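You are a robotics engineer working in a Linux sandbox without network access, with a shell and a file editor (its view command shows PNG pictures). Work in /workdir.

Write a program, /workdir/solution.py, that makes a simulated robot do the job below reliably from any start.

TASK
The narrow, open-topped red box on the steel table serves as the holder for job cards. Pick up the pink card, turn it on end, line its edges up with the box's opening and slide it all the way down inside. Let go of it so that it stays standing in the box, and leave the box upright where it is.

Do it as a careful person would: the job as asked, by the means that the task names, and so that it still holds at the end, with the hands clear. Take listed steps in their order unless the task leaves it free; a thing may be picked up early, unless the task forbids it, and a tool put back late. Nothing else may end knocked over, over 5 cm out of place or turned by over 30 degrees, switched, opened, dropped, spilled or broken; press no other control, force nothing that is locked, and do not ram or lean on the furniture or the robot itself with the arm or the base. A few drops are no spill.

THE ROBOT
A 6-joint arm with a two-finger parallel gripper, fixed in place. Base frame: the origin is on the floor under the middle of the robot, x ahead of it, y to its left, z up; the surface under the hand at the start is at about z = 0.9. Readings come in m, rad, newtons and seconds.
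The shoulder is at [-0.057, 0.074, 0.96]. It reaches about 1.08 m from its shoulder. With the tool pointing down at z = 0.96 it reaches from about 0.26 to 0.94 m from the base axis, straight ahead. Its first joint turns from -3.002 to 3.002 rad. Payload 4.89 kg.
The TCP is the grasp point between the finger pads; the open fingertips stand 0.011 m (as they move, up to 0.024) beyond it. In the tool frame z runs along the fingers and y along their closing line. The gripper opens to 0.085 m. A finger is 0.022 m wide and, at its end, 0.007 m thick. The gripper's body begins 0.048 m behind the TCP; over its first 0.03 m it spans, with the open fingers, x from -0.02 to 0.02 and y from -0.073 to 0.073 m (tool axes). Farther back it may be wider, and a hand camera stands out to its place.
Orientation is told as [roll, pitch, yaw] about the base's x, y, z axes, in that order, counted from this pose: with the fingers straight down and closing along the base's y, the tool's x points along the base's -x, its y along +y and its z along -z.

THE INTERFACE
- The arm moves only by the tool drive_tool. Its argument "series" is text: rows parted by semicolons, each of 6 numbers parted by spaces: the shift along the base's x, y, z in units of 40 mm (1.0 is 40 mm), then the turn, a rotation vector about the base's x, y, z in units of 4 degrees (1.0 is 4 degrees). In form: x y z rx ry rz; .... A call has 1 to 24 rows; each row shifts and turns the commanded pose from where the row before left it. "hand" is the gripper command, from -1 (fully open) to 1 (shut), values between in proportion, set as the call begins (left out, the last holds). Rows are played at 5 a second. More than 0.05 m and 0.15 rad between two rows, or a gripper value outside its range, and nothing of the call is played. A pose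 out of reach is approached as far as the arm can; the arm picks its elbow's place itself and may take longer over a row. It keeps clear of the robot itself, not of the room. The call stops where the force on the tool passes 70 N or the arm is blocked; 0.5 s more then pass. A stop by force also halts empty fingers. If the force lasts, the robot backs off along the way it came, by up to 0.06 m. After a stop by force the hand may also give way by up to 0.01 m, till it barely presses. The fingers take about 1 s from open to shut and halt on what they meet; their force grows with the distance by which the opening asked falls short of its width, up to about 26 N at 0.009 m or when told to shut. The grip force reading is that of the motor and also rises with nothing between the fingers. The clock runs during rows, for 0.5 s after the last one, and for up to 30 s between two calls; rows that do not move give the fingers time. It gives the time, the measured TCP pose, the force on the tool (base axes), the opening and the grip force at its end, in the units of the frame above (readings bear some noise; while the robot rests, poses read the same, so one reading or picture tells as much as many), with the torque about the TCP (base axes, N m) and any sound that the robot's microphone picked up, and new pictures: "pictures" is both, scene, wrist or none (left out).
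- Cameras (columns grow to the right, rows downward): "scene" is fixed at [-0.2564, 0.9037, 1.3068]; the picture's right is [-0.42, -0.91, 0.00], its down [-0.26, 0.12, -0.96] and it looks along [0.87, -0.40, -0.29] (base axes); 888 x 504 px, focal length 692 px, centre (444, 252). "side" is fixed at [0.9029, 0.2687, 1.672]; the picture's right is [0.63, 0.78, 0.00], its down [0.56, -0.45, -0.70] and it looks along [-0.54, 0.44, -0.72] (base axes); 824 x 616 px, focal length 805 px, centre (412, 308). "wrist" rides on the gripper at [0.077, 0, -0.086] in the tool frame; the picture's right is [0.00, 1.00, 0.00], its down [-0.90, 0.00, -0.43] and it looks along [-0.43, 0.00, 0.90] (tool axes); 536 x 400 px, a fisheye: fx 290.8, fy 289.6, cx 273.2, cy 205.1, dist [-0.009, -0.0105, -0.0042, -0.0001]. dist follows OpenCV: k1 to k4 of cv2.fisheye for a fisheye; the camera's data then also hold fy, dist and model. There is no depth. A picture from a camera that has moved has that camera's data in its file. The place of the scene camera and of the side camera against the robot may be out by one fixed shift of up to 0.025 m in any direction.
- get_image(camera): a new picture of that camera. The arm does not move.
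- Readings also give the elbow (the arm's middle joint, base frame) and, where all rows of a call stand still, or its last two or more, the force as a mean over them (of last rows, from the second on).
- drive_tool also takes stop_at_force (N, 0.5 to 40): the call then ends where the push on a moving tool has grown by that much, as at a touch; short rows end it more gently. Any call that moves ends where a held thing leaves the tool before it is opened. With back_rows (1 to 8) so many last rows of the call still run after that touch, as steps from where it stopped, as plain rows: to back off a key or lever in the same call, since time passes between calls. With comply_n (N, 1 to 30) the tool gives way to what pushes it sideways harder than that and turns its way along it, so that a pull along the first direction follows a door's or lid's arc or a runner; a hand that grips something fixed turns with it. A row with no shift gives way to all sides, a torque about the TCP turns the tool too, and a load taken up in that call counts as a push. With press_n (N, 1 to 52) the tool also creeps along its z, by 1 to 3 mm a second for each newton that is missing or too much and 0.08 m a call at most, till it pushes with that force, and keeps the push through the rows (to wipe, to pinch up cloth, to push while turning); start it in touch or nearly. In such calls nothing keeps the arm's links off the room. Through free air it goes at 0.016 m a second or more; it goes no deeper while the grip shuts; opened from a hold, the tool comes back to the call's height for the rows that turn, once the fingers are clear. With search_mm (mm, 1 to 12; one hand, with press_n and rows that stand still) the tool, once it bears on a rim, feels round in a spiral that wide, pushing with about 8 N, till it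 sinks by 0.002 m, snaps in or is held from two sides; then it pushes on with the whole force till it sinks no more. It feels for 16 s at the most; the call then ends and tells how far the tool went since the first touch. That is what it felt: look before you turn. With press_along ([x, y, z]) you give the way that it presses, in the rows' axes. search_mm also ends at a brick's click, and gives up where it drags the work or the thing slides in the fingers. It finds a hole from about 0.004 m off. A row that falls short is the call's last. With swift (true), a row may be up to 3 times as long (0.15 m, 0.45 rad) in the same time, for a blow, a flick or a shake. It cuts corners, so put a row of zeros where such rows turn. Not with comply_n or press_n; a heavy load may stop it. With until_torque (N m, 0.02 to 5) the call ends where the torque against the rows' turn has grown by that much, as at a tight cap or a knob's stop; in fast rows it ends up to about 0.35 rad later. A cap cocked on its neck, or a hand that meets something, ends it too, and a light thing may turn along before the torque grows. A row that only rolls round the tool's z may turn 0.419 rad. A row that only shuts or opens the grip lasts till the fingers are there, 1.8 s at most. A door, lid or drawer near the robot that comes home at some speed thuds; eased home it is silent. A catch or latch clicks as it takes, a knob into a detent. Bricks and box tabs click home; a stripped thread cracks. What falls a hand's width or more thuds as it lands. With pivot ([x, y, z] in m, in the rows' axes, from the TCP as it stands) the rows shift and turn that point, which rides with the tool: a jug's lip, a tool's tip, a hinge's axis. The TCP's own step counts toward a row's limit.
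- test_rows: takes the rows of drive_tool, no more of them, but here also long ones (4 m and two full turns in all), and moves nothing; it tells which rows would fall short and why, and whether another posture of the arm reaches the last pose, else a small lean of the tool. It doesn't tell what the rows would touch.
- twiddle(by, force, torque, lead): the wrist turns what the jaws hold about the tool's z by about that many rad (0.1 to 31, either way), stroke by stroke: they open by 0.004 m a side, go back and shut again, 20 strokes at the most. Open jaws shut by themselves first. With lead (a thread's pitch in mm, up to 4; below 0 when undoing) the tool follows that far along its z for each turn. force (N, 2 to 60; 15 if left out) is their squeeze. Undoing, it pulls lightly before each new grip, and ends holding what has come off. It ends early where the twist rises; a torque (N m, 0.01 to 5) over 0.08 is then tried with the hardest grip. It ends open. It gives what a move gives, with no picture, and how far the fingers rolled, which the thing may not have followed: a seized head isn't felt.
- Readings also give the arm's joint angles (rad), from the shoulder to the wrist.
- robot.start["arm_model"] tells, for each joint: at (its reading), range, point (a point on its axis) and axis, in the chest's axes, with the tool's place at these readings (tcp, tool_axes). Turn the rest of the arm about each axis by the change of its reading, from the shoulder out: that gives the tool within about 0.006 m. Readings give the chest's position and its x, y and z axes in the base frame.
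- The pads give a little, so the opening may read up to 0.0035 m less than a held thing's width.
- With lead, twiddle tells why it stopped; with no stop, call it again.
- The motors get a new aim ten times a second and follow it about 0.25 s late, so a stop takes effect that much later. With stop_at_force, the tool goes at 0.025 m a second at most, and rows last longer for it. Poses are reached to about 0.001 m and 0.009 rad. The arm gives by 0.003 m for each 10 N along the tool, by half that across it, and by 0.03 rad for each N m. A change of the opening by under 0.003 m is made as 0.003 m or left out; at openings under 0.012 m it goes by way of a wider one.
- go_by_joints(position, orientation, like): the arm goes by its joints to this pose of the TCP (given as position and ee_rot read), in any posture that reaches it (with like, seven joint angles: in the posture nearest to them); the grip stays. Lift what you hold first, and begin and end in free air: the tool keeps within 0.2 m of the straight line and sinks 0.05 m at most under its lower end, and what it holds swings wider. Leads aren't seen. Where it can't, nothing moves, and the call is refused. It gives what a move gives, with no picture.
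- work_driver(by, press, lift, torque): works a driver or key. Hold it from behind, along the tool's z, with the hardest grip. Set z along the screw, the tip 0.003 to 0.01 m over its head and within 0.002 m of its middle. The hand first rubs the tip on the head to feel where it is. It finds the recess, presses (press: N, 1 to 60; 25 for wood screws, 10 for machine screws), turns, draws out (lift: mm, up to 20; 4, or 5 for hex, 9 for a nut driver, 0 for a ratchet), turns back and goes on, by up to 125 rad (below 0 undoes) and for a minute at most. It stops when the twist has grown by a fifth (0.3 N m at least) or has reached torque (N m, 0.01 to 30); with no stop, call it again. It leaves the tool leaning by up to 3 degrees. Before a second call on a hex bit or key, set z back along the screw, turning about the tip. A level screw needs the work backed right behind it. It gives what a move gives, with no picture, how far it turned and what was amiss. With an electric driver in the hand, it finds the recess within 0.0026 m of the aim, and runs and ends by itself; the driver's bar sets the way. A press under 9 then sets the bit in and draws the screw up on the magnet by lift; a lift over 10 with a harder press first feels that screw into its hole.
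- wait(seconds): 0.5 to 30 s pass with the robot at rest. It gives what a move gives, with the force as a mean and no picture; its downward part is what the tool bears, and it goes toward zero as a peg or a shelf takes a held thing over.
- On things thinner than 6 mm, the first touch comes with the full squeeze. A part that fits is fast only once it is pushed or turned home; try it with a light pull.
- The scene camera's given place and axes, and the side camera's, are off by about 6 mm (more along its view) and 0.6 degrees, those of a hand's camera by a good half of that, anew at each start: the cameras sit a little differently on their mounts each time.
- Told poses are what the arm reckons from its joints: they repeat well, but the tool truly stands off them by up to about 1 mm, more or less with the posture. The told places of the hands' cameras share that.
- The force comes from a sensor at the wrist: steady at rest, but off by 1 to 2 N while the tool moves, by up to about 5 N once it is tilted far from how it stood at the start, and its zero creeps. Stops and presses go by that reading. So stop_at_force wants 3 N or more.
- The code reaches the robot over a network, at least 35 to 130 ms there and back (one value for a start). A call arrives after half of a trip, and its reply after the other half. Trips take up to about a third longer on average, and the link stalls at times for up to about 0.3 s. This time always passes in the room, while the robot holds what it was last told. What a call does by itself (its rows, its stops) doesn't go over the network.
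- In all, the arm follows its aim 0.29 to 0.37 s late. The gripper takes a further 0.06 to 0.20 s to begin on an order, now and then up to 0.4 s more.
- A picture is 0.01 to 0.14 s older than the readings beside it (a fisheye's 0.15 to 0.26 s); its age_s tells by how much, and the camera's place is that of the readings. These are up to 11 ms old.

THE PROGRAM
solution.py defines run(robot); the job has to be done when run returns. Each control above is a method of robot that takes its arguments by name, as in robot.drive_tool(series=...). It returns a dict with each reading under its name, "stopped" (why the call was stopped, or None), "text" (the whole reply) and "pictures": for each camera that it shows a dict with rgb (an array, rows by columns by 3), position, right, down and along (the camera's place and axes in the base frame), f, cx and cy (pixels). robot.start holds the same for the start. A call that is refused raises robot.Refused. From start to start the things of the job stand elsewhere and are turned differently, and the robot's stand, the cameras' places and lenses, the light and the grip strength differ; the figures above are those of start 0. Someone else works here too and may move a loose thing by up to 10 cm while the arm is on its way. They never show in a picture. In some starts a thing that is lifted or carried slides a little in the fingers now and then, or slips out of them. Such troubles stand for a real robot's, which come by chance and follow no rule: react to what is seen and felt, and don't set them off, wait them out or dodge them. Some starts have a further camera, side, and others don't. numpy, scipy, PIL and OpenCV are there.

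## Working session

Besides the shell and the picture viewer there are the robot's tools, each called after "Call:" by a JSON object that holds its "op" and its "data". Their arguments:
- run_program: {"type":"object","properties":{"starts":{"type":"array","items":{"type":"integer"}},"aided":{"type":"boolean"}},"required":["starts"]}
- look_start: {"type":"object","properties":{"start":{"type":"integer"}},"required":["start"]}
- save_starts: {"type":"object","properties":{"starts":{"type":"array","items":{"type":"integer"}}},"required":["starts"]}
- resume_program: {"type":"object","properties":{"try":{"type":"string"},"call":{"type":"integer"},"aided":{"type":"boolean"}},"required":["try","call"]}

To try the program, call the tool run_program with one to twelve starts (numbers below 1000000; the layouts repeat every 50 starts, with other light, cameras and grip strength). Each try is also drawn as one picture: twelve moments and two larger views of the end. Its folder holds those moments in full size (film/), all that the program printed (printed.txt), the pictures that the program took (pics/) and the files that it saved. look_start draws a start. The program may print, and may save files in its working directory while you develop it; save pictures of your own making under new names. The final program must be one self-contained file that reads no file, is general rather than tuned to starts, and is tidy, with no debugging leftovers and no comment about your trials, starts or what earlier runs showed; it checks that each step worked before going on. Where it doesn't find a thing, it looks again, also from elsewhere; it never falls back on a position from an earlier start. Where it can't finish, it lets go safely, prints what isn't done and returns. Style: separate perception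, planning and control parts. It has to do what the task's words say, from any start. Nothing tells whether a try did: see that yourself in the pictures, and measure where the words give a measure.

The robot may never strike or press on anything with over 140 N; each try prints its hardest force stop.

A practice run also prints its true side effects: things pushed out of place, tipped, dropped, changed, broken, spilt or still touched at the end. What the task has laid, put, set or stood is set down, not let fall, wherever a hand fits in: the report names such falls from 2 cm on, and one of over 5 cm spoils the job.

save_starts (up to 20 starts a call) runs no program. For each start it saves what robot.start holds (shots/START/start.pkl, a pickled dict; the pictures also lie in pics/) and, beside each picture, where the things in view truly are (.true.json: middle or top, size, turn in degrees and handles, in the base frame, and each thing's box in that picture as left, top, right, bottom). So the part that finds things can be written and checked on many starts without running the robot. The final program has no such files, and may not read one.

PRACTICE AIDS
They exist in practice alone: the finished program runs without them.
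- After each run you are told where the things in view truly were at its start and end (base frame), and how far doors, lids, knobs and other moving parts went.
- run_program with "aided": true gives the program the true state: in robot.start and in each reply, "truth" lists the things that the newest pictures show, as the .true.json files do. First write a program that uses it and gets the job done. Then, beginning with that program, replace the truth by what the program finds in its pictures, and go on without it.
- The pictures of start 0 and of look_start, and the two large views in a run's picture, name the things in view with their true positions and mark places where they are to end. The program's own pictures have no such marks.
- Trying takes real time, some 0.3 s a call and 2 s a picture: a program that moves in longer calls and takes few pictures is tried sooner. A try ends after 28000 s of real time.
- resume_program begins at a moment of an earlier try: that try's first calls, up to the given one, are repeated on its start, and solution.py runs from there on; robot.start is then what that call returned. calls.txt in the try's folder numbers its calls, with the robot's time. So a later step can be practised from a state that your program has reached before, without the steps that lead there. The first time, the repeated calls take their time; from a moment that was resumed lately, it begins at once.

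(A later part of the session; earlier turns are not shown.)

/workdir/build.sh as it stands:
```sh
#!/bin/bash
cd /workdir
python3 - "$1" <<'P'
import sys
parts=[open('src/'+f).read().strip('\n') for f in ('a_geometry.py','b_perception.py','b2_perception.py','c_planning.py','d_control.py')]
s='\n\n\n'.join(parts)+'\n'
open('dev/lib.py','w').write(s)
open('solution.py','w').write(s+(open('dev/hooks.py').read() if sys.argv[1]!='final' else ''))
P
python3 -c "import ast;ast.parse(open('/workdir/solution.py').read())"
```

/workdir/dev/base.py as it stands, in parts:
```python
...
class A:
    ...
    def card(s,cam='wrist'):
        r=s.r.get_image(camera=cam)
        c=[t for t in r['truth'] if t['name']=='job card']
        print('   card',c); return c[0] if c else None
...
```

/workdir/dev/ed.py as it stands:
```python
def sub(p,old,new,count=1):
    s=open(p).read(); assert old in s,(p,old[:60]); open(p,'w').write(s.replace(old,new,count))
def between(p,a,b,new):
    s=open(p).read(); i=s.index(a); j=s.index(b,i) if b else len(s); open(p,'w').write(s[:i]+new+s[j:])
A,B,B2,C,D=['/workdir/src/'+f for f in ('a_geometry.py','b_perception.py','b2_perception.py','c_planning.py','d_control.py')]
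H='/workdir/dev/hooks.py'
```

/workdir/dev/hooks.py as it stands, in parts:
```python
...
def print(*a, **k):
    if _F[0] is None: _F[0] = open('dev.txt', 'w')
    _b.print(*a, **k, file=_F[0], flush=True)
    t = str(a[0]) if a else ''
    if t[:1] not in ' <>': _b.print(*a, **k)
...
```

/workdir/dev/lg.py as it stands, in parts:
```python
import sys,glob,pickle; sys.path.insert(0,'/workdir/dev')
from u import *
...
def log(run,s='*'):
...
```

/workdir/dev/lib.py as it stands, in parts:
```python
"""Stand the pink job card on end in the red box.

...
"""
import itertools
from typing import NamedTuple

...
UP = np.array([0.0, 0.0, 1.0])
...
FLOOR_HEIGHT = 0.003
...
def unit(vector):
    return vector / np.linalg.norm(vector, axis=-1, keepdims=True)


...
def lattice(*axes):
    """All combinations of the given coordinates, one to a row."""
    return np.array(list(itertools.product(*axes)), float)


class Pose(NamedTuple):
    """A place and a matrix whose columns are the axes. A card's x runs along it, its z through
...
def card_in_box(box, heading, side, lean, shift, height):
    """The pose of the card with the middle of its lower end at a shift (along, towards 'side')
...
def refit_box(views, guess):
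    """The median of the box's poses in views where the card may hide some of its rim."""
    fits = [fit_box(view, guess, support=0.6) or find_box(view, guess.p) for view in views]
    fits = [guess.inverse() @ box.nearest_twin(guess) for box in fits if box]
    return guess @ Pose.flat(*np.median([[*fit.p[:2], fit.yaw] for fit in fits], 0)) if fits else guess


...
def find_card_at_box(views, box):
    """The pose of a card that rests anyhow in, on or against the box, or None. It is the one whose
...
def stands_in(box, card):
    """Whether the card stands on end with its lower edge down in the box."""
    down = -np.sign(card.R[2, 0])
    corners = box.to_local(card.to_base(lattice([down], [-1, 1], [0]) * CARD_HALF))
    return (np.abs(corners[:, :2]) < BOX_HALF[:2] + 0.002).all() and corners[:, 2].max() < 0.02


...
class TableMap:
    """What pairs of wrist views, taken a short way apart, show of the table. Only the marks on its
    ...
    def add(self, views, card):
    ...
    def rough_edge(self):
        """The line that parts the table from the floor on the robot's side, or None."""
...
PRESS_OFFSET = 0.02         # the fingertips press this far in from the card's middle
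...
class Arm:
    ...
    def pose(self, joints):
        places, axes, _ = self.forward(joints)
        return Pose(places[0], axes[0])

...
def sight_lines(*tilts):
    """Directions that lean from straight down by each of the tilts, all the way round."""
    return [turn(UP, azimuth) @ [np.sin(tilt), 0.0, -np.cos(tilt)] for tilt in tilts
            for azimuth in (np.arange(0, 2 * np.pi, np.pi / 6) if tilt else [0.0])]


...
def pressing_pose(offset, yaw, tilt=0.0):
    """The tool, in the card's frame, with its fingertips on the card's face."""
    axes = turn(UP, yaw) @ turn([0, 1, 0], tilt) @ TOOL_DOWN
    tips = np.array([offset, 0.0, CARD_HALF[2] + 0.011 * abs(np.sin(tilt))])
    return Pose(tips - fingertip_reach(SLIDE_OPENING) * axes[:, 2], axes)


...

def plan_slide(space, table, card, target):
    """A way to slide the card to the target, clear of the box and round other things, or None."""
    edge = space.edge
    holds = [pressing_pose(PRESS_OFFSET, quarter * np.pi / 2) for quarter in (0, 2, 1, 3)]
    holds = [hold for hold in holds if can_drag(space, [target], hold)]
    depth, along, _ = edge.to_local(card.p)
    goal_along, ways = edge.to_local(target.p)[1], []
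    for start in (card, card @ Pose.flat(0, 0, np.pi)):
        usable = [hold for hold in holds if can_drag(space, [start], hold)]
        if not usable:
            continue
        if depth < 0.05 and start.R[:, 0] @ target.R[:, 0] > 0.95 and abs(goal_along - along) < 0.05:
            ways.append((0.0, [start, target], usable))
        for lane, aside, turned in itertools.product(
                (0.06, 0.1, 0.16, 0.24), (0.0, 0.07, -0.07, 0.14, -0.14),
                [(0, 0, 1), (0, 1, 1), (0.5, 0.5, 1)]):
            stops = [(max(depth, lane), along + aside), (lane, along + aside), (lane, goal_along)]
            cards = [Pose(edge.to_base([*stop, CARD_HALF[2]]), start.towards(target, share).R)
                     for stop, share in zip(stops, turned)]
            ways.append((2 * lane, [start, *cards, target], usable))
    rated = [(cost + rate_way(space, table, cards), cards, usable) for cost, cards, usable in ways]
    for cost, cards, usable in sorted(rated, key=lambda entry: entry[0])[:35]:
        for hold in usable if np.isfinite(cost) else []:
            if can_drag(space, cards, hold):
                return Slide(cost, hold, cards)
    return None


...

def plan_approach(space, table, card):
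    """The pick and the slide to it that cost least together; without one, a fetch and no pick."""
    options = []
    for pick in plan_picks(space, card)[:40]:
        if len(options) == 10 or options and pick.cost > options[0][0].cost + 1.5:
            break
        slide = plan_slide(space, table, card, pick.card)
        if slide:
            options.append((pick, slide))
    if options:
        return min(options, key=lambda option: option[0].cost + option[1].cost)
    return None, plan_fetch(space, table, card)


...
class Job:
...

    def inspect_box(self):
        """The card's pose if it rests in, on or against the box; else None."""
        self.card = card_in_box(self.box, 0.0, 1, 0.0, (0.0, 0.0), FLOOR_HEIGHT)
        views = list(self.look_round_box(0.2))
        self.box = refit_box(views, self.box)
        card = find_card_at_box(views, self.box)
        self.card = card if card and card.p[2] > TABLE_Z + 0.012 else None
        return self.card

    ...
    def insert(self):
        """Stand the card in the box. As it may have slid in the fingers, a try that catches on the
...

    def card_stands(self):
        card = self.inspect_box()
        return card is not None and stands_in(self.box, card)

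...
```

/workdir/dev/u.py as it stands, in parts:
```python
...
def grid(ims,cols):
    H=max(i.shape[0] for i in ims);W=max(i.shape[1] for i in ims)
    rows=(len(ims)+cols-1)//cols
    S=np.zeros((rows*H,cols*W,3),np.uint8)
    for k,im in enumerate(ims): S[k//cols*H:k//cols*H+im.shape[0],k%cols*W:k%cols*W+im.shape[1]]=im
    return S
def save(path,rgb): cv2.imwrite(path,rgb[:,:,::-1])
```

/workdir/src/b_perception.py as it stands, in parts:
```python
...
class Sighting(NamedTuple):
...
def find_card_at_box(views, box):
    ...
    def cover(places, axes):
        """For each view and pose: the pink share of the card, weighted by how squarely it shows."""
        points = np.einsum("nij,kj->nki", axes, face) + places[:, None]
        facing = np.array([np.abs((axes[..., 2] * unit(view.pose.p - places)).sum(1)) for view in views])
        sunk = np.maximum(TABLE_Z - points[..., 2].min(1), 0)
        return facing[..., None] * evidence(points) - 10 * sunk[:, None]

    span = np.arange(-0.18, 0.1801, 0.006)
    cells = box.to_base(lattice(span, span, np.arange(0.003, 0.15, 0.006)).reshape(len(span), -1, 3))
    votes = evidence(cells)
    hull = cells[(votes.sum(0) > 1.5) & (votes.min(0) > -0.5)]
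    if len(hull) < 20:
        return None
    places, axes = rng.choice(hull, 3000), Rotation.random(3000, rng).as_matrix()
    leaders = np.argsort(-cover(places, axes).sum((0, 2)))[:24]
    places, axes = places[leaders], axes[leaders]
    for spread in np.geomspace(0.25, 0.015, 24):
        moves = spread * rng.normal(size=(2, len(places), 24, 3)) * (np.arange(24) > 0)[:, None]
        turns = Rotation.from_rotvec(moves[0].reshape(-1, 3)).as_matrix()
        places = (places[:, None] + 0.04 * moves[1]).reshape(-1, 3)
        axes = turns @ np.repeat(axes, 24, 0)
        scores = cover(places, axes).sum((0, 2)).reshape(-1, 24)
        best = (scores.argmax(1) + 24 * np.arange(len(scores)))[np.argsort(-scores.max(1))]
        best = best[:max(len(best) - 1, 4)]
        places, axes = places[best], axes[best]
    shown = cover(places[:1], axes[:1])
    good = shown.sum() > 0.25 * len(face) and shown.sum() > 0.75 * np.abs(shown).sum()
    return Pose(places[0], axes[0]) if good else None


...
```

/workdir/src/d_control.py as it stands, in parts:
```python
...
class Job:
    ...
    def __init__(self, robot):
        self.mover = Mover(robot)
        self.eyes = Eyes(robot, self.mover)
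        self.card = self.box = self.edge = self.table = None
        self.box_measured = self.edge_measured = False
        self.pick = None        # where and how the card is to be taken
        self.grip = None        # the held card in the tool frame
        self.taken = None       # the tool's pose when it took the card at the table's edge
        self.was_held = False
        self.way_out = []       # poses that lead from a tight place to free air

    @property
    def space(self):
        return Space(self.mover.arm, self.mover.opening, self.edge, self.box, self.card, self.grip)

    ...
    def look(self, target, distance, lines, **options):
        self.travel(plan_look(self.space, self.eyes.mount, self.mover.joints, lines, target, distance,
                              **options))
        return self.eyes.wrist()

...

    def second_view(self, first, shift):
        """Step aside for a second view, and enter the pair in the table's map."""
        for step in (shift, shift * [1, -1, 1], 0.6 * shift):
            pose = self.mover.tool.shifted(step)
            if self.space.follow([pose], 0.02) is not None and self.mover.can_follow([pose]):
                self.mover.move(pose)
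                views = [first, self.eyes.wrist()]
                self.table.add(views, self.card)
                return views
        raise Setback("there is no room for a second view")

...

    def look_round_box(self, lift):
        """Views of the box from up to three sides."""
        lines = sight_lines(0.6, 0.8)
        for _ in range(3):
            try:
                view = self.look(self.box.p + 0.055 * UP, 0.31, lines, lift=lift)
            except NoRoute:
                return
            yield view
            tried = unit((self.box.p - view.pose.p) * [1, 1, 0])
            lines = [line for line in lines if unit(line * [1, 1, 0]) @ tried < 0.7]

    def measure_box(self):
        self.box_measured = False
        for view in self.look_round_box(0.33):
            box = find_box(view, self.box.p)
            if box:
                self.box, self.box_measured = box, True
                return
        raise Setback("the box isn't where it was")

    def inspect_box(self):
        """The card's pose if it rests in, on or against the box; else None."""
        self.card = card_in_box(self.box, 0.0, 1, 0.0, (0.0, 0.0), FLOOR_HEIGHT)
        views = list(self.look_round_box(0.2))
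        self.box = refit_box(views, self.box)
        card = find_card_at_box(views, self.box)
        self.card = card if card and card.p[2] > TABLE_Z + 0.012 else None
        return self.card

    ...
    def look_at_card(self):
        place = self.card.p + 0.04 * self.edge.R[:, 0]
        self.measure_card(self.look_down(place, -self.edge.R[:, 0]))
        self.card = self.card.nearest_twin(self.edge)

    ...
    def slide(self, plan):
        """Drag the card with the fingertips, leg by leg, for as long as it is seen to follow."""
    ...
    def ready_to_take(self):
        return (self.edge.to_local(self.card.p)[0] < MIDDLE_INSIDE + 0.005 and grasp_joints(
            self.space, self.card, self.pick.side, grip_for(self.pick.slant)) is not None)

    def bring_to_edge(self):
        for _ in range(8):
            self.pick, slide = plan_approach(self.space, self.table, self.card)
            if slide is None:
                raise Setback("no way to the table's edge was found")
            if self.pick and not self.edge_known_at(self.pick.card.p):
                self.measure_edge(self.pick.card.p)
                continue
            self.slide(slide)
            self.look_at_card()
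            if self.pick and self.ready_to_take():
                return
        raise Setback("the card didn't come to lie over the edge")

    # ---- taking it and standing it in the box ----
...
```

View /tmp/a.png

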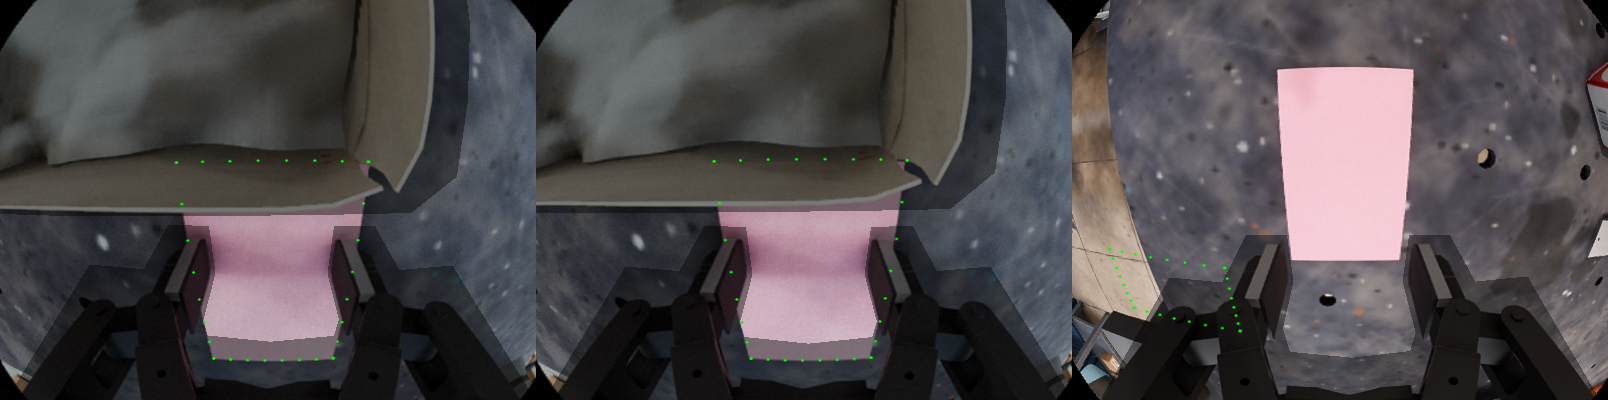

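```bash
cd /workdir; cat > dev/t_pr2.py <<'E'
import sys,time; sys.path.insert(0,'/workdir/dev')
from lg import *
import lib,inspect
src=inspect.getsource(lib.find_card_at_box).replace("    good =","    DBG.update(cover=shown.sum()/len(face),pur=shown.sum()/np.abs(shown).sum(),hull=len(hull),pose=Pose(places[0],axes[0]))\n    good =")
lib.DBG={}; exec(src,lib.__dict__)
for run,s in eval(sys.argv[1]):
    try: L,_=log(run,s)
    except IndexError: continue
    idx=[i for i,e in enumerate(L) if {'card_stands','inspect_box'}&set(e['step'])]
    groups=[]
    for i in idx:
        if groups and groups[-1][-1]==i-1 and len(groups[-1])<3 and L[i]['n']-L[i-1]['n']<6: groups[-1].append(i)
        else: groups.append([i])
    flat=0
    for g in groups:
        es=[L[i] for i in g]; t0=time.process_time(); vs=[e['view'] for e in es]; box=refit_box(vs,es[0]['job']['box'])
        t=next((e['T']['job card'] for e in L[:g[-1]+1][::-1] if 'job card' in e['T']),None)
        up=t and t['centre'][2]>0.91
        flat+=not up
        if flat>2 and not up: continue
        lib.DBG.clear(); c=lib.find_card_at_box(vs,box); D=lib.DBG
        v='stands' if c and stands_in(box,c) else 'propped' if c and c.p[2]>0.912 else 'flat' if c else 'none'
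        print(run,s,len(es),'%.1fs'%(time.process_time()-t0),'UP' if up else 'flat',v,D and t and 'cover %.2f pur %.2f hull %d err %s tilt %.0f/%.0f'%(D['cover'],D['pur'],D['hull'],(1000*(D['pose'].p-t['centre'])).round(),np.degrees(np.arccos(abs(D['pose'].R[2,2]))),90-abs(90-t['tilt'])))
E
python dev/t_pr2.py "[(28,s) for s in starts(28)]+[(27,51)]"
```

```text
28 51 3 0.8s flat flat cover 2.51 pur 1.00 hull 890 err [0. 0. 2.] tilt 2/0
28 51 3 0.7s flat flat cover 2.41 pur 1.00 hull 1383 err [-0.  0. -1.] tilt 0/0
28 52 3 0.1s flat none {}
28 52 3 0.1s flat none {}
28 59 3 0.7s flat none cover -0.06 pur -1.00 hull 41 err [-45. 527.  59.] tilt 59/0
28 59 3 0.8s UP stands cover 0.54 pur 0.93 hull 271 err [ 1. -0.  1.] tilt 81/82
28 76 3 0.1s flat none {}
28 76 3 0.1s flat none {}
28 76 3 0.7s UP stands cover 0.60 pur 0.99 hull 331 err [ 1. -1.  1.] tilt 79/82
28 79 3 0.7s UP none cover 0.19 pur 0.62 hull 92 err [ 1. -1. 11.] tilt 81/82
28 79 3 0.7s UP none cover 0.22 pur 0.87 hull 93 err [ 2. -1.  2.] tilt 81/82
28 79 3 0.7s UP stands cover 0.42 pur 0.91 hull 375 err [ 3. -0. -0.] tilt 81/82
28 100 2 0.1s flat none {}
28 100 1 0.0s flat none {}
28 100 2 0.5s UP none cover 0.24 pur 1.00 hull 291 err [-1. -1.  2.] tilt 81/83
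28 100 1 0.0s UP none {}
28 103 3 0.7s UP stands cover 0.71 pur 0.93 hull 415 err [-5.  4.  0.] tilt 78/84
28 105 3 0.8s UP stands cover 0.95 pur 0.94 hull 350 err [ 2. -2. -5.] tilt 75/83
27 51 3 0.8s UP propped cover 1.07 pur 1.00 hull 645 err [ 1. -0.  1.] tilt 78/78
27 51 3 0.8s UP stands cover 0.44 pur 1.00 hull 410 err [ 1. -4.  1.] tilt 84/85
27 51 3 0.7s UP stands cover 0.54 pur 1.00 hull 367 err [ 3. -2.  2.] tilt 83/85
```

```bash
cd /workdir; python - <<'E'
import sys; sys.path.insert(0,'dev')
from ed import *
between(B,"    hull = cells[(votes","    leaders = np.argsort(-cover(","""    hull = np.vstack([box.p, cells[(votes.sum(0) > 1.5) & (votes.min(0) > -0.5)]])
    places, axes = rng.choice(hull, 3000), Rotation.random(3000, rng).as_matrix()
    for k, (side, shift) in enumerate(lattice([1, -1], [-0.02, 0.0, 0.02])):
        places[k], axes[k] = card_in_box(box, 0.0, side, 0.14, (shift, 0.014), FLOOR_HEIGHT)
""")
sub(B,"shown.sum() > 0.25 * len(face) and shown.sum() > 0.75 *","shown.sum() > 0.12 * len(face) and shown.sum() > 0.7 *")
sub(D,"        lines = sight_lines(0.6, 0.8)\n","        lines = sorted(sight_lines(0.6, 0.8), key=lambda line: -abs(line @ self.box.R[:, 1]))\n")
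sub(D,'''        """Views of the box from up to three sides."""''','''        """Views of the box from up to three sides, those that face its long walls first."""''')
sub(D,"        card = find_card_at_box(views, self.box)\n","        card = find_card_at_box(views, self.box) if views else None\n")
E
./build.sh dev; sed -i "s/<6: groups/<8: groups/" dev/t_pr2.py; python dev/t_pr2.py "[(28,s) for s in starts(28)]+[(27,51)]+[(21,s) for s in starts(21)]"
```

```text
28 51 3 1.0s flat flat cover 2.51 pur 1.00 hull 891 err [0. 0. 2.] tilt 2/0
28 51 3 0.8s flat flat cover 2.41 pur 1.00 hull 1384 err [ 0.  1. -0.] tilt 1/0
28 52 3 0.9s flat none cover 0.01 pur 1.00 hull 1 err [176. 477.  24.] tilt 38/0
28 52 3 0.8s flat none cover -0.00 pur -1.00 hull 3 err [ 82. 473.  78.] tilt 66/0
28 59 3 0.9s flat none cover -0.08 pur -0.71 hull 42 err [ 17. 456.  33.] tilt 61/0
28 59 3 0.8s UP stands cover 0.54 pur 0.93 hull 272 err [ 1. -1.  0.] tilt 81/82
28 76 3 0.9s flat none cover 0.06 pur 0.39 hull 3 err [398. 216.  17.] tilt 26/0
28 76 3 0.9s flat none cover 0.03 pur 0.19 hull 3 err [272. 128.  25.] tilt 28/0
28 76 3 0.9s UP stands cover 0.61 pur 1.00 hull 332 err [ 1. -1.  1.] tilt 79/82
28 79 3 0.8s UP stands cover 0.23 pur 0.92 hull 93 err [ 2.  1. -0.] tilt 81/82
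28 79 3 0.8s UP stands cover 0.22 pur 0.84 hull 94 err [ 1.  2. -1.] tilt 81/82
28 79 3 0.8s UP stands cover 0.42 pur 0.90 hull 376 err [ 2. -1.  1.] tilt 81/82
28 100 3 0.9s flat none cover -0.07 pur -0.64 hull 3 err [322. 349.  31.] tilt 54/0
28 100 3 0.9s UP stands cover 0.65 pur 1.00 hull 395 err [-1. -1.  1.] tilt 82/83
28 103 3 0.9s UP stands cover 0.71 pur 0.93 hull 416 err [-5.  4.  0.] tilt 77/84
28 105 3 0.8s UP stands cover 0.95 pur 0.93 hull 351 err [ 3. -3. -5.] tilt 74/83
27 51 3 0.8s UP propped cover 1.07 pur 0.98 hull 646 err [ 1. -0.  0.] tilt 77/78
27 51 3 0.9s UP stands cover 0.44 pur 1.00 hull 411 err [ 1. -3.  2.] tilt 84/85
27 51 3 0.9s UP stands cover 0.54 pur 0.99 hull 368 err [ 2. -2.  2.] tilt 84/85
21 51 3 0.8s UP propped cover 1.27 pur 1.00 hull 1098 err [1. 0. 2.] tilt 78/78
21 56 1 0.4s UP stands cover 0.43 pur 1.00 hull 1 err [-2. -9. -3.] tilt 71/83
21 60 1 0.3s UP propped cover 0.26 pur 0.72 hull 1 err [ 18.  13. -17.] tilt 16/83
21 69 1 0.4s UP propped cover 0.17 pur 1.00 hull 1 err [ 29.  28. -18.] tilt 13/81
21 70 1 0.4s UP propped cover 0.12 pur 0.85 hull 1 err [ 40.  18. -22.] tilt 28/79
21 73 1 0.4s UP propped cover 0.34 pur 0.71 hull 1 err [ 20.  13. -20.] tilt 27/82
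21 74 2 0.6s UP stands cover 0.58 pur 1.00 hull 638 err [-1. -3. -1.] tilt 79/81
21 79 1 0.4s UP propped cover 0.13 pur 0.92 hull 1 err [ 23.  26. -21.] tilt 26/83
```

```bash
cd /workdir; python - <<'E'
import sys; sys.path.insert(0,'dev')
from ed import *
between(D,"    def look_round_box(","    def measure_box(",'''    def look_round_box(self, lift):
        """Views of the box from up to three sides, as far apart as the arm's reach allows. Those
        that face its long walls come first."""
        lines, sides = sorted(sight_lines(0.6, 0.8), key=lambda line: -abs(line @ self.box.R[:, 1])), []
        for likeness in (0.7, 0.7, 0.7, 0.95, 0.95):
            fresh = [line for line in lines
                     if all(unit(line[:2]) @ side < likeness for side in sides)]
            with contextlib.suppress(NoRoute):
                view = self.look(self.box.p + 0.055 * UP, 0.31, fresh, lift=lift)
                sides.append(unit((self.box.p - view.pose.p)[:2]))
                yield view
            if len(sides) == 3:
                return

''')
sub(A,"import itertools\n","import contextlib\nimport itertools\n")
sub(D,"if views else None\n","if len(views) > 1 else None\n")
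sub(C,'''def plan_slide(space, table, card, target):
    """A way to slide the card to the target, clear of the box and round other things, or None."""
    edge = space.edge
    holds = [pressing_pose(PRESS_OFFSET, quarter * np.pi / 2) for quarter in (0, 2, 1, 3)]
''','''def plan_slide(space, table, card, target, stalls):
    """A way to slide the card to the target, clear of the box and round other things, or None.
    After each slide that stalled, another hold is preferred."""
    edge = space.edge
    holds = [pressing_pose(PRESS_OFFSET, quarter * np.pi / 2)
             for quarter in np.roll([0, 2, 1, 3], -stalls)]
''')
sub(C,"def plan_approach(space, table, card):","def plan_approach(space, table, card, stalls):")
sub(C,"plan_slide(space, table, card, pick.card)","plan_slide(space, table, card, pick.card, stalls)")
sub(D,"plan_approach(self.space, self.table, self.card)","plan_approach(self.space, self.table, self.card, self.stalls)")
sub(D,'''            self.look_at_card()
            if self.pick and self.ready_to_take():
                return
''','''            self.look_at_card()
            if self.pick and self.ready_to_take():
                return
            self.stalls += np.linalg.norm(self.card.p - slide.cards[0].p) < 0.01
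''')
sub(D,"        self.was_held = False\n","        self.was_held = False\n        self.stalls = 0         # slides that left the card where it was\n")
E
./build.sh dev; grep -n "plan_approach\|plan_slide" dev/*.py | grep -v "^dev/lib\|hooks" | head
```

```text
dev/t_c2.py:6:    p,sl=plan_approach(sp,Bare(),card)
dev/t_c3.py:10:        p,sl=plan_approach(sp,Bare(),card)
dev/t_carry.py:20:    p,sl=plan_approach(sp,Bare(),card); t1=time.process_time()
dev/t_picks.py:16:        sl=plan_slide(sp,Clutter([],card,edge),card,p.card)
```

Call:
{"op": "run_program", "data": {"starts": [51,52,101,102,109,119,126,129,107,111], "aided": true}}

```text
start 51: the program ran to its end; ended at 226 s after 155 calls; force stops 0; side effects: none; picture: runs/029_start51/film.png
truly, at the start (base frame, m): job card middle [0.299, 0.314, 0.901], turned -72.0 degrees; tea box top [0.53, 0.412, 0.903], turned 86.0 degrees; tea box middle [0.53, 0.412, 0.939], turned 86.0 degrees; type plate middle [0.6, 0.237, 0.902], turned 0.0 degrees
truly, at the end (base frame, m): job card middle [0.506, 0.412, 0.965], turned 176.0 degrees; tea box top [0.53, 0.412, 0.903], turned 86.0 degrees; tea box middle [0.53, 0.412, 0.939], turned 86.0 degrees; type plate middle [0.6, 0.237, 0.902], turned 0.0 degrees
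Done: the card stands in the box.
END tilt 80 [0.903, 1.028]

start 52: the program ran to its end; ended at 151 s after 100 calls; force stops 0; side effects: none; picture: runs/029_start52/film.png
truly, at the start (base frame, m): job card middle [0.417, 0.57, 0.901], turned -99.0 degrees; tea box top [0.541, 0.905, 0.903], turned 20.0 degrees; type plate middle [0.53, 0.48, 0.902], turned 0.0 degrees; steel setting plate middle [0.448, 0.077, 0.909], turned -4.0 degrees; vernier caliper middle [0.534, 0.058, 0.92], turned 29.0 degrees; caliper slide middle [0.432, 0.011, 0.923], slid to 0.0 (shut 0.0, open 0.14)
truly, at the end (base frame, m): job card middle [0.548, 0.882, 0.966], turned -70.0 degrees; tea box top [0.541, 0.905, 0.903], turned 20.0 degrees; tea box middle [0.541, 0.905, 0.939], turned 20.0 degrees; type plate middle [0.53, 0.48, 0.902], turned 0.0 degrees
truly, parts that move: caliper slide slides from 0 (shut) to 140 (open) mm: 0 at the start, 0 to 0 on the way, 0 at the end; fixture power switch turns from 0 (shut) to 90 (open) degrees: 0 at the start, 0 to 0 on the way, 0 at the end
Done: the card stands in the box.
END tilt 81 [0.903, 1.029]

start 101: the program ran to its end; ended at 389 s after 359 calls; force stops 0; side effects: none; picture: runs/029_start101/film.png
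truly, at the start (base frame, m): job card middle [0.299, 0.314, 0.901], turned -72.0 degrees; tea box top [0.53, 0.412, 0.903], turned 86.0 degrees; tea box middle [0.53, 0.412, 0.939], turned 86.0 degrees
truly, at the end (base frame, m): job card middle [0.505, 0.414, 0.966], turned 176.0 degrees; tea box top [0.53, 0.412, 0.903], turned 86.0 degrees; tea box middle [0.53, 0.412, 0.939], turned 86.0 degrees; type plate middle [0.6, 0.237, 0.902], turned 0.0 degrees
Setback: the table's edge wasn't found.
Setback: the table's edge wasn't found.
Setback: the table's edge wasn't found.
Setback: the table's edge wasn't found.
Setback: the table's edge wasn't found.
Done: the card stands in the box.
END tilt 84 [0.903, 1.029]

start 102: the program ran to its end; ended at 146 s after 100 calls; force stops 0; side effects: none; picture: runs/029_start102/film.png
truly, at the start (base frame, m): job card middle [0.417, 0.57, 0.901], turned -99.0 degrees; tea box top [0.541, 0.905, 0.903], turned 20.0 degrees; type plate middle [0.53, 0.48, 0.902], turned 0.0 degrees; steel setting plate middle [0.448, 0.077, 0.909], turned -4.0 degrees
truly, at the end (base frame, m): job card middle [0.551, 0.883, 0.965], turned -70.0 degrees; tea box top [0.541, 0.905, 0.903], turned 20.0 degrees; tea box middle [0.541, 0.905, 0.939], turned 20.0 degrees; type plate middle [0.53, 0.48, 0.902], turned 0.0 degrees
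truly, parts that move: fixture power switch turns from 0 (shut) to 90 (open) degrees: 0 at the start, 0 to 0 on the way, 0 at the end; fixture test button slides from 0 (shut) to 5 (open) mm: -0 at the start, -0 to -0 on the way, -0 at the end
Done: the card stands in the box.
END tilt 80 [0.903, 1.028]

start 109: the program ran to its end; ended at 148 s after 97 calls; force stops 0; side effects: none; picture: runs/029_start109/film.png
truly, at the start (base frame, m): job card middle [0.393, 0.548, 0.901], turned -17.0 degrees; tea box top [0.405, 0.78, 0.903], turned 94.0 degrees
truly, at the end (base frame, m): job card middle [0.381, 0.775, 0.966], turned 5.0 degrees; tea box top [0.405, 0.78, 0.903], turned 95.0 degrees; tea box middle [0.405, 0.78, 0.939], turned 95.0 degrees; type plate middle [0.65, 0.519, 0.902], turned 0.0 degrees
truly, parts that move: caliper slide slides from 0 (shut) to 140 (open) mm: 0 at the start, 0 to 0 on the way, 0 at the end
Done: the card stands in the box.
END tilt 98 [0.903, 1.029]

start 119: the program ran to its end; ended at 170 s after 114 calls; force stops 0; side effects: none; picture: runs/029_start119/film.png
truly, at the start (base frame, m): job card middle [0.514, 0.458, 0.901], turned -172.0 degrees; tea box top [0.42, 0.907, 0.903], turned 142.0 degrees; steel setting plate middle [0.517, 0.129, 0.909], turned -4.0 degrees; type plate middle [0.6, 0.532, 0.902], turned 0.0 degrees
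truly, at the end (base frame, m): job card middle [0.42, 0.876, 0.966], turned -128.0 degrees; tea box top [0.42, 0.907, 0.903], turned 142.0 degrees; tea box middle [0.42, 0.907, 0.939], turned 142.0 degrees; type plate middle [0.6, 0.532, 0.902], turned 0.0 degrees
truly, parts that move: caliper slide slides from 0 (shut) to 140 (open) mm: 0 at the start, 0 to 0 on the way, 0 at the end
Done: the card stands in the box.
END tilt 101 [0.903, 1.028]

start 126: the program ran to its end; ended at 230 s after 145 calls; force stops 0; side effects: none; picture: runs/029_start126/film.png
truly, at the start (base frame, m): job card middle [0.365, 0.627, 0.901], turned 73.0 degrees; tea box top [0.651, 0.63, 0.903], turned -141.0 degrees; steel setting plate middle [0.596, 0.077, 0.909], turned -4.0 degrees; caliper slide middle [0.58, 0.011, 0.923], slid to 0.0 (shut 0.0, open 0.14); vernier caliper middle [0.682, 0.058, 0.92], turned 29.0 degrees
truly, at the end (base frame, m): job card middle [0.639, 0.652, 0.966], turned -51.0 degrees; tea box top [0.651, 0.63, 0.903], turned -141.0 degrees; tea box middle [0.651, 0.63, 0.939], turned -141.0 degrees; type plate middle [0.679, 0.48, 0.902], turned 0.0 degrees
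truly, parts that move: caliper slide slides from 0 (shut) to 140 (open) mm: 0 at the start, 0 to 0 on the way, 0 at the end; fixture power switch turns from 0 (shut) to 90 (open) degrees: 0 at the start, 0 to 0 on the way, 0 at the end; arbor press lever turns from 0 (shut) to 85 (open) degrees: -0 at the start, -0 to -0 on the way, -0 at the end; arbor press ram slides from 0 (shut) to 42 (open) mm: -0 at the start, -0 to -0 on the way, -0 at the end
Setback: the fingers didn't close on the card.
Done: the card stands in the box.
END tilt 98 [0.903, 1.029]

start 129: the program ran to its end; ended at 230 s after 159 calls; force stops 0; side effects: none; picture: runs/029_start129/film.png
truly, at the start (base frame, m): job card middle [0.46, 0.439, 0.901], turned -178.0 degrees; tea box top [0.372, 0.631, 0.903], turned 139.0 degrees; steel setting plate middle [0.517, 0.018, 0.909], turned -4.0 degrees; vernier caliper middle [0.603, -0.001, 0.92], turned 29.0 degrees; type plate middle [0.6, 0.42, 0.902], turned 0.0 degrees; caliper slide middle [0.501, -0.048, 0.923], slid to 0.0 (shut 0.0, open 0.14)
truly, at the end (base frame, m): job card middle [0.358, 0.61, 0.966], turned -131.0 degrees; tea box top [0.372, 0.631, 0.903], turned 139.0 degrees; tea box middle [0.372, 0.631, 0.939], turned 139.0 degrees; type plate middle [0.6, 0.42, 0.902], turned 0.0 degrees
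truly, parts that move: caliper slide slides from 0 (shut) to 140 (open) mm: 0 at the start, 0 to 0 on the way, 0 at the end
Setback: a move was stopped (stopped in row 13: the held thing left the tool; the commanded pose is now the measured one).
Done: the card stands in the box.
END tilt 83 [0.903, 1.029]

start 107: the program ran to its end; ended at 181 s after 131 calls; force stops 0; side effects: none; picture: runs/029_start107/film.png
truly, at the start (base frame, m): job card middle [0.593, 0.369, 0.901], turned 21.0 degrees; tea box top [0.745, 0.527, 0.903], turned -20.0 degrees; steel setting plate middle [0.517, -0.131, 0.909], turned -4.0 degrees; vernier caliper middle [0.603, -0.15, 0.92], turned 29.0 degrees; caliper slide middle [0.501, -0.197, 0.923], slid to 0.0 (shut 0.0, open 0.14); type plate middle [0.6, 0.272, 0.902], turned 0.0 degrees
truly, at the end (base frame, m): job card middle [0.736, 0.505, 0.966], turned 70.0 degrees; tea box top [0.745, 0.527, 0.903], turned -20.0 degrees; tea box middle [0.745, 0.527, 0.939], turned -20.0 degrees; type plate middle [0.6, 0.272, 0.902], turned 0.0 degrees; fixture power switch middle [0.995, 0.65, 1.024], turned to 0.0 degrees (shut 0.0, open 90.0)
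truly, parts that move: caliper slide slides from 0 (shut) to 140 (open) mm: 0 at the start, 0 to 0 on the way, 0 at the end; arbor press lever turns from 0 (shut) to 85 (open) degrees: -0 at the start, -0 to -0 on the way, -0 at the end; fixture power switch turns from 0 (shut) to 90 (open) degrees: 0 at the start, 0 to 0 on the way, 0 at the end; arbor press ram slides from 0 (shut) to 42 (open) mm: -0 at the start, -0 to -0 on the way, -0 at the end; fixture test button slides from 0 (shut) to 5 (open) mm: -0 at the start, -0 to -0 on the way, -0 at the end; front toggle clamp turns from 0 (shut) to 80 (open) degrees: -0 at the start, -0 to -0 on the way, -0 at the end
Done: the card stands in the box.
END tilt 81 [0.903, 1.028]

start 111: the program ran to its end; ended at 137 s after 95 calls; force stops 0; side effects: none; picture: runs/029_start111/film.png
truly, at the start (base frame, m): job card middle [0.345, 0.382, 0.901], turned -167.0 degrees; tea box top [0.41, 0.554, 0.903], turned 39.0 degrees; type plate middle [0.6, 0.39, 0.902], turned 0.0 degrees; tea box middle [0.41, 0.554, 0.939], turned 39.0 degrees; steel setting plate middle [0.517, -0.012, 0.909], turned -4.0 degrees; vernier caliper middle [0.603, -0.031, 0.92], turned 29.0 degrees; caliper slide middle [0.501, -0.078, 0.923], slid to 0.0 (shut 0.0, open 0.14)
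truly, at the end (base frame, m): job card middle [0.393, 0.573, 0.966], turned 129.0 degrees; tea box top [0.41, 0.554, 0.903], turned 39.0 degrees; tea box middle [0.41, 0.554, 0.939], turned 39.0 degrees; type plate middle [0.6, 0.39, 0.902], turned 0.0 degrees
truly, parts that move: caliper slide slides from 0 (shut) to 140 (open) mm: 0 at the start, 0 to 0 on the way, 0 at the end
Done: the card stands in the box.
END tilt 95 [0.903, 1.03]
```

```bash
cd /workdir; n=$(grep -n "Setback" runs/029_start126/dev.txt | sed -n 1p | cut -d: -f1); sed -n "$((n-16)),$((n+8))p" runs/029_start126/dev.txt | grep -v picture | cut -c1-190; head -40 runs/029_start101/dev.txt | cut -c1-150 | grep -v picture; cat > dev/t_sv.py <<'E'
import sys,time; sys.path.insert(0,'/workdir/dev')
from lg import *
run,s=map(int,sys.argv[1:3]); L,_=log(run,s)
es=[e for e in L if 'survey' in e['step']]
tm=TableMap(es[0]['job']['card'].p); ims=[]
for a,b in zip(es,es[1:]):
    if b['step'][-1]=='second_view':
        tm.add([a['view'],b['view']],b['job']['card']); ed=tm.rough_edge()
        print(b['n'],b['view'].pose.p.round(3),ed and (round(ed.p@ed.R[:,0],3),round(np.degrees(ed.yaw))))
        m=np.clip(tm.matches/np.maximum(tm.count,1),0,1); im=np.repeat((255*m).astype(np.uint8)[...,None],3,-1); im[tm.count==0]=(0,0,120)
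        ims+=[b['pic']['rgb'],cv2.resize(im,(536,400))]
        if len(ims)>=12: break
save('/tmp/a.png',grid(ims,4))
E
python dev/t_sv.py 29 101
```

```text
>>>> look_at_card
    #66 t92.0 rows4  [0.2842, 0.5054, 1.0719] F [1.1, 0.8, -0.4] w 0.0563 0.0  
<<<< look_at_card cpu 0.2 | card err 0.1 -0.2 mm 0.3 deg | box err 0.7 0.4 mm -0.1 deg | edge 0.2596 2.46 depth 0.0158 | werr [ 4.5363 -4.2154]
<<< bring_to_edge cpu 5.4 | card err 0.1 -0.2 mm 0.3 deg | box err 0.7 0.4 mm -0.1 deg | edge 0.2596 2.46 depth 0.0158 | werr [ 4.5363 -4.2154]
    #69 t95.7 rows6 {'hand': 0.58} [0.2841, 0.5054, 1.0718] F [1.1, 0.7, -0.4] w 0.0184 0.0  
    #71 t101.4 rows24  [0.1851, 0.4863, 0.9885] F [-2.2, -1.1, 0.4] w 0.0184 0.0  
    #72 t104.0 rows10  [0.1536, 0.5352, 0.9723] F [-3.8, -1.1, 0.7] w 0.0184 0.0  
    #73 t105.9 rows6  [0.1525, 0.5358, 0.9025] F [-3.4, -0.1, 0.2] w 0.0184 0.0  
      TRUE job card [0.325 0.497 0.901] yaw -3.0 tilt 0 [0.9, 0.902] 
>>> grasp
    #74 t110.5 rows19 {'stop_at_force': 4.0} [0.2028, 0.5117, 0.9025] F [-4.1, -0.3, 0.5] w 0.0184 0.0  
    #75 t112.8 rows6 {'hand': 1.0} [0.2033, 0.511, 0.9024] F [-4.3, -1.1, -0.1] w 0.0 29.1  
<<< grasp cpu 0.0 | card err -70.9 5.8 mm 1.3 deg | box err 0.7 0.4 mm -0.1 deg | edge 0.2596 2.46 depth 0.0158 | werr [ 4.5363 -4.2154]
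<< take_from_table cpu 9.8 | card err -70.9 5.8 mm 1.3 deg | box err 0.7 0.4 mm -0.1 deg | edge 0.2596 2.46 depth 0.0158 | werr [ 4.5363 -4.2154]
< attempt cpu 9.8 | card err -70.9 5.8 mm 1.3 deg | box err 0.7 0.4 mm -0.1 deg | edge 0.2596 2.46 depth 0.0158 | werr [ 4.5363 -4.2154]
Setback: the fingers didn't close on the card.
> put_back
< put_back cpu 0.0 | card err -70.9 5.8 mm 1.3 deg | box err 0.7 0.4 mm -0.1 deg | edge 0.2596 2.46 depth 0.0158 | werr [ 4.5363 -4.2154]
> clear_hand
>> let_go
    #76 t115.1 rows6 {'hand': 0.58} [0.2033, 0.511, 0.9024] F [-4.2, -0.8, 0.0] w 0.0179 0.1  
    #77 t118.2 rows12  [0.153, 0.5359, 0.9732] F [-4.4, -0.9, -0.3] w 0.0179 0.1  
<< let_go cpu 0.0 | card err -70.9 5.8 mm 1.3 deg | box err 0.7 0.4 mm -0.1 deg | edge 0.2596 2.46 depth 0.0158 | werr [ 4.5363 -4.2154]
< clear_hand cpu 0.0 | card err -70.9 5.8 mm 1.3 deg | box err 0.7 0.4 mm -0.1 deg | edge 0.2596 2.46 depth 0.0158 | werr [ 4.5363 -4.2154]
      TRUE job card [0.299 0.314 0.901] yaw -72.0 tilt 0 [0.9, 0.902] 
      TRUE tea box [0.53  0.412 0.903] yaw 86.0 tilt None None 
> attempt
>> take_from_table
>>> spot_things
<<< spot_things cpu 2.0 | card err -4.5 -5.9 mm -0.4 deg | box err -0.4 -18.7 mm -1.4 deg | edge -  | werr [0. 0.]
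>>> survey
    #6 t8.8 rows24  [0.236, 0.3532, 1.0698] F [0.6, 3.1, 1.9] w 0.0853 0.2  
    #7 t9.7 rows1  [0.236, 0.3532, 1.0698] F [0.4, 2.8, 2.0] w 0.0853 0.0  
    #11 t12.5 rows4  [0.1903, 0.4126, 1.0693] F [0.6, 2.4, 2.0] w 0.0853 0.0  
    #15 t19.5 rows24  [0.4093, 0.2839, 1.0699] F [-0.6, -1.0, -0.3] w 0.0853 0.0  
    #16 t20.3 rows1  [0.4091, 0.284, 1.0699] F [-0.8, -1.3, -0.5] w 0.0853 0.0  
    #22 t24.3 rows4  [0.3388, 0.3391, 1.0702] F [-0.8, -2.1, -0.6] w 0.0853 0.0  
    #26 t27.2 rows4  [0.2692, 0.2838, 1.0696] F [-0.7, -1.1, 0.0] w 0.0853 0.1  
    #30 t30.0 rows4  [0.1992, 0.3386, 1.0704] F [-0.5, -1.7, -1.0] w 0.0853 0.0  
    #34 t32.9 rows4  [0.1291, 0.3936, 1.0699] F [-0.2, -1.5, -0.9] w 0.0853 0.1  
    #38 t35.7 rows4  [0.0595, 0.4485, 1.0699] F [-0.1, -2.0, -0.5] w 0.0853 0.1  
    #42 t38.5 rows4  [-0.011, 0.5037, 1.07] F [-0.2, -2.0, -0.9] w 0.0853 0.0  
    #46 t41.4 rows4  [-0.0807, 0.5585, 1.0702] F [-0.7, -1.4, -0.9] w 0.0853 0.0  
    #50 t44.2 rows4  [-0.1499, 0.5031, 1.0699] F [-0.6, -1.7, -0.6] w 0.0853 0.2  
<<< survey cpu 2.4 | card err 0.5 -0.1 mm -0.4 deg | box err -0.4 -18.7 mm -1.4 deg | edge -  | werr [1.472  6.7739]
<< take_from_table cpu 4.3 | card err 0.5 -0.1 mm -0.4 deg | box err -0.4 -18.7 mm -1.4 deg | edge -  | werr [1.472  6.7739]
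< attempt cpu 4.3 | card err 0.5 -0.1 mm -0.4 deg | box err -0.4 -18.7 mm -1.4 deg | edge -  | werr [1.472  6.7739]
Setback: the table's edge wasn't found.
> put_back
13 [0.219 0.398 1.18 ] (np.float64(0.235), -5)
24 [0.314 0.34  1.181] None
28 [0.244 0.285 1.18 ] None
32 [0.174 0.339 1.181] None
36 [0.104 0.394 1.181] None
40 [0.034 0.449 1.18 ] None
```

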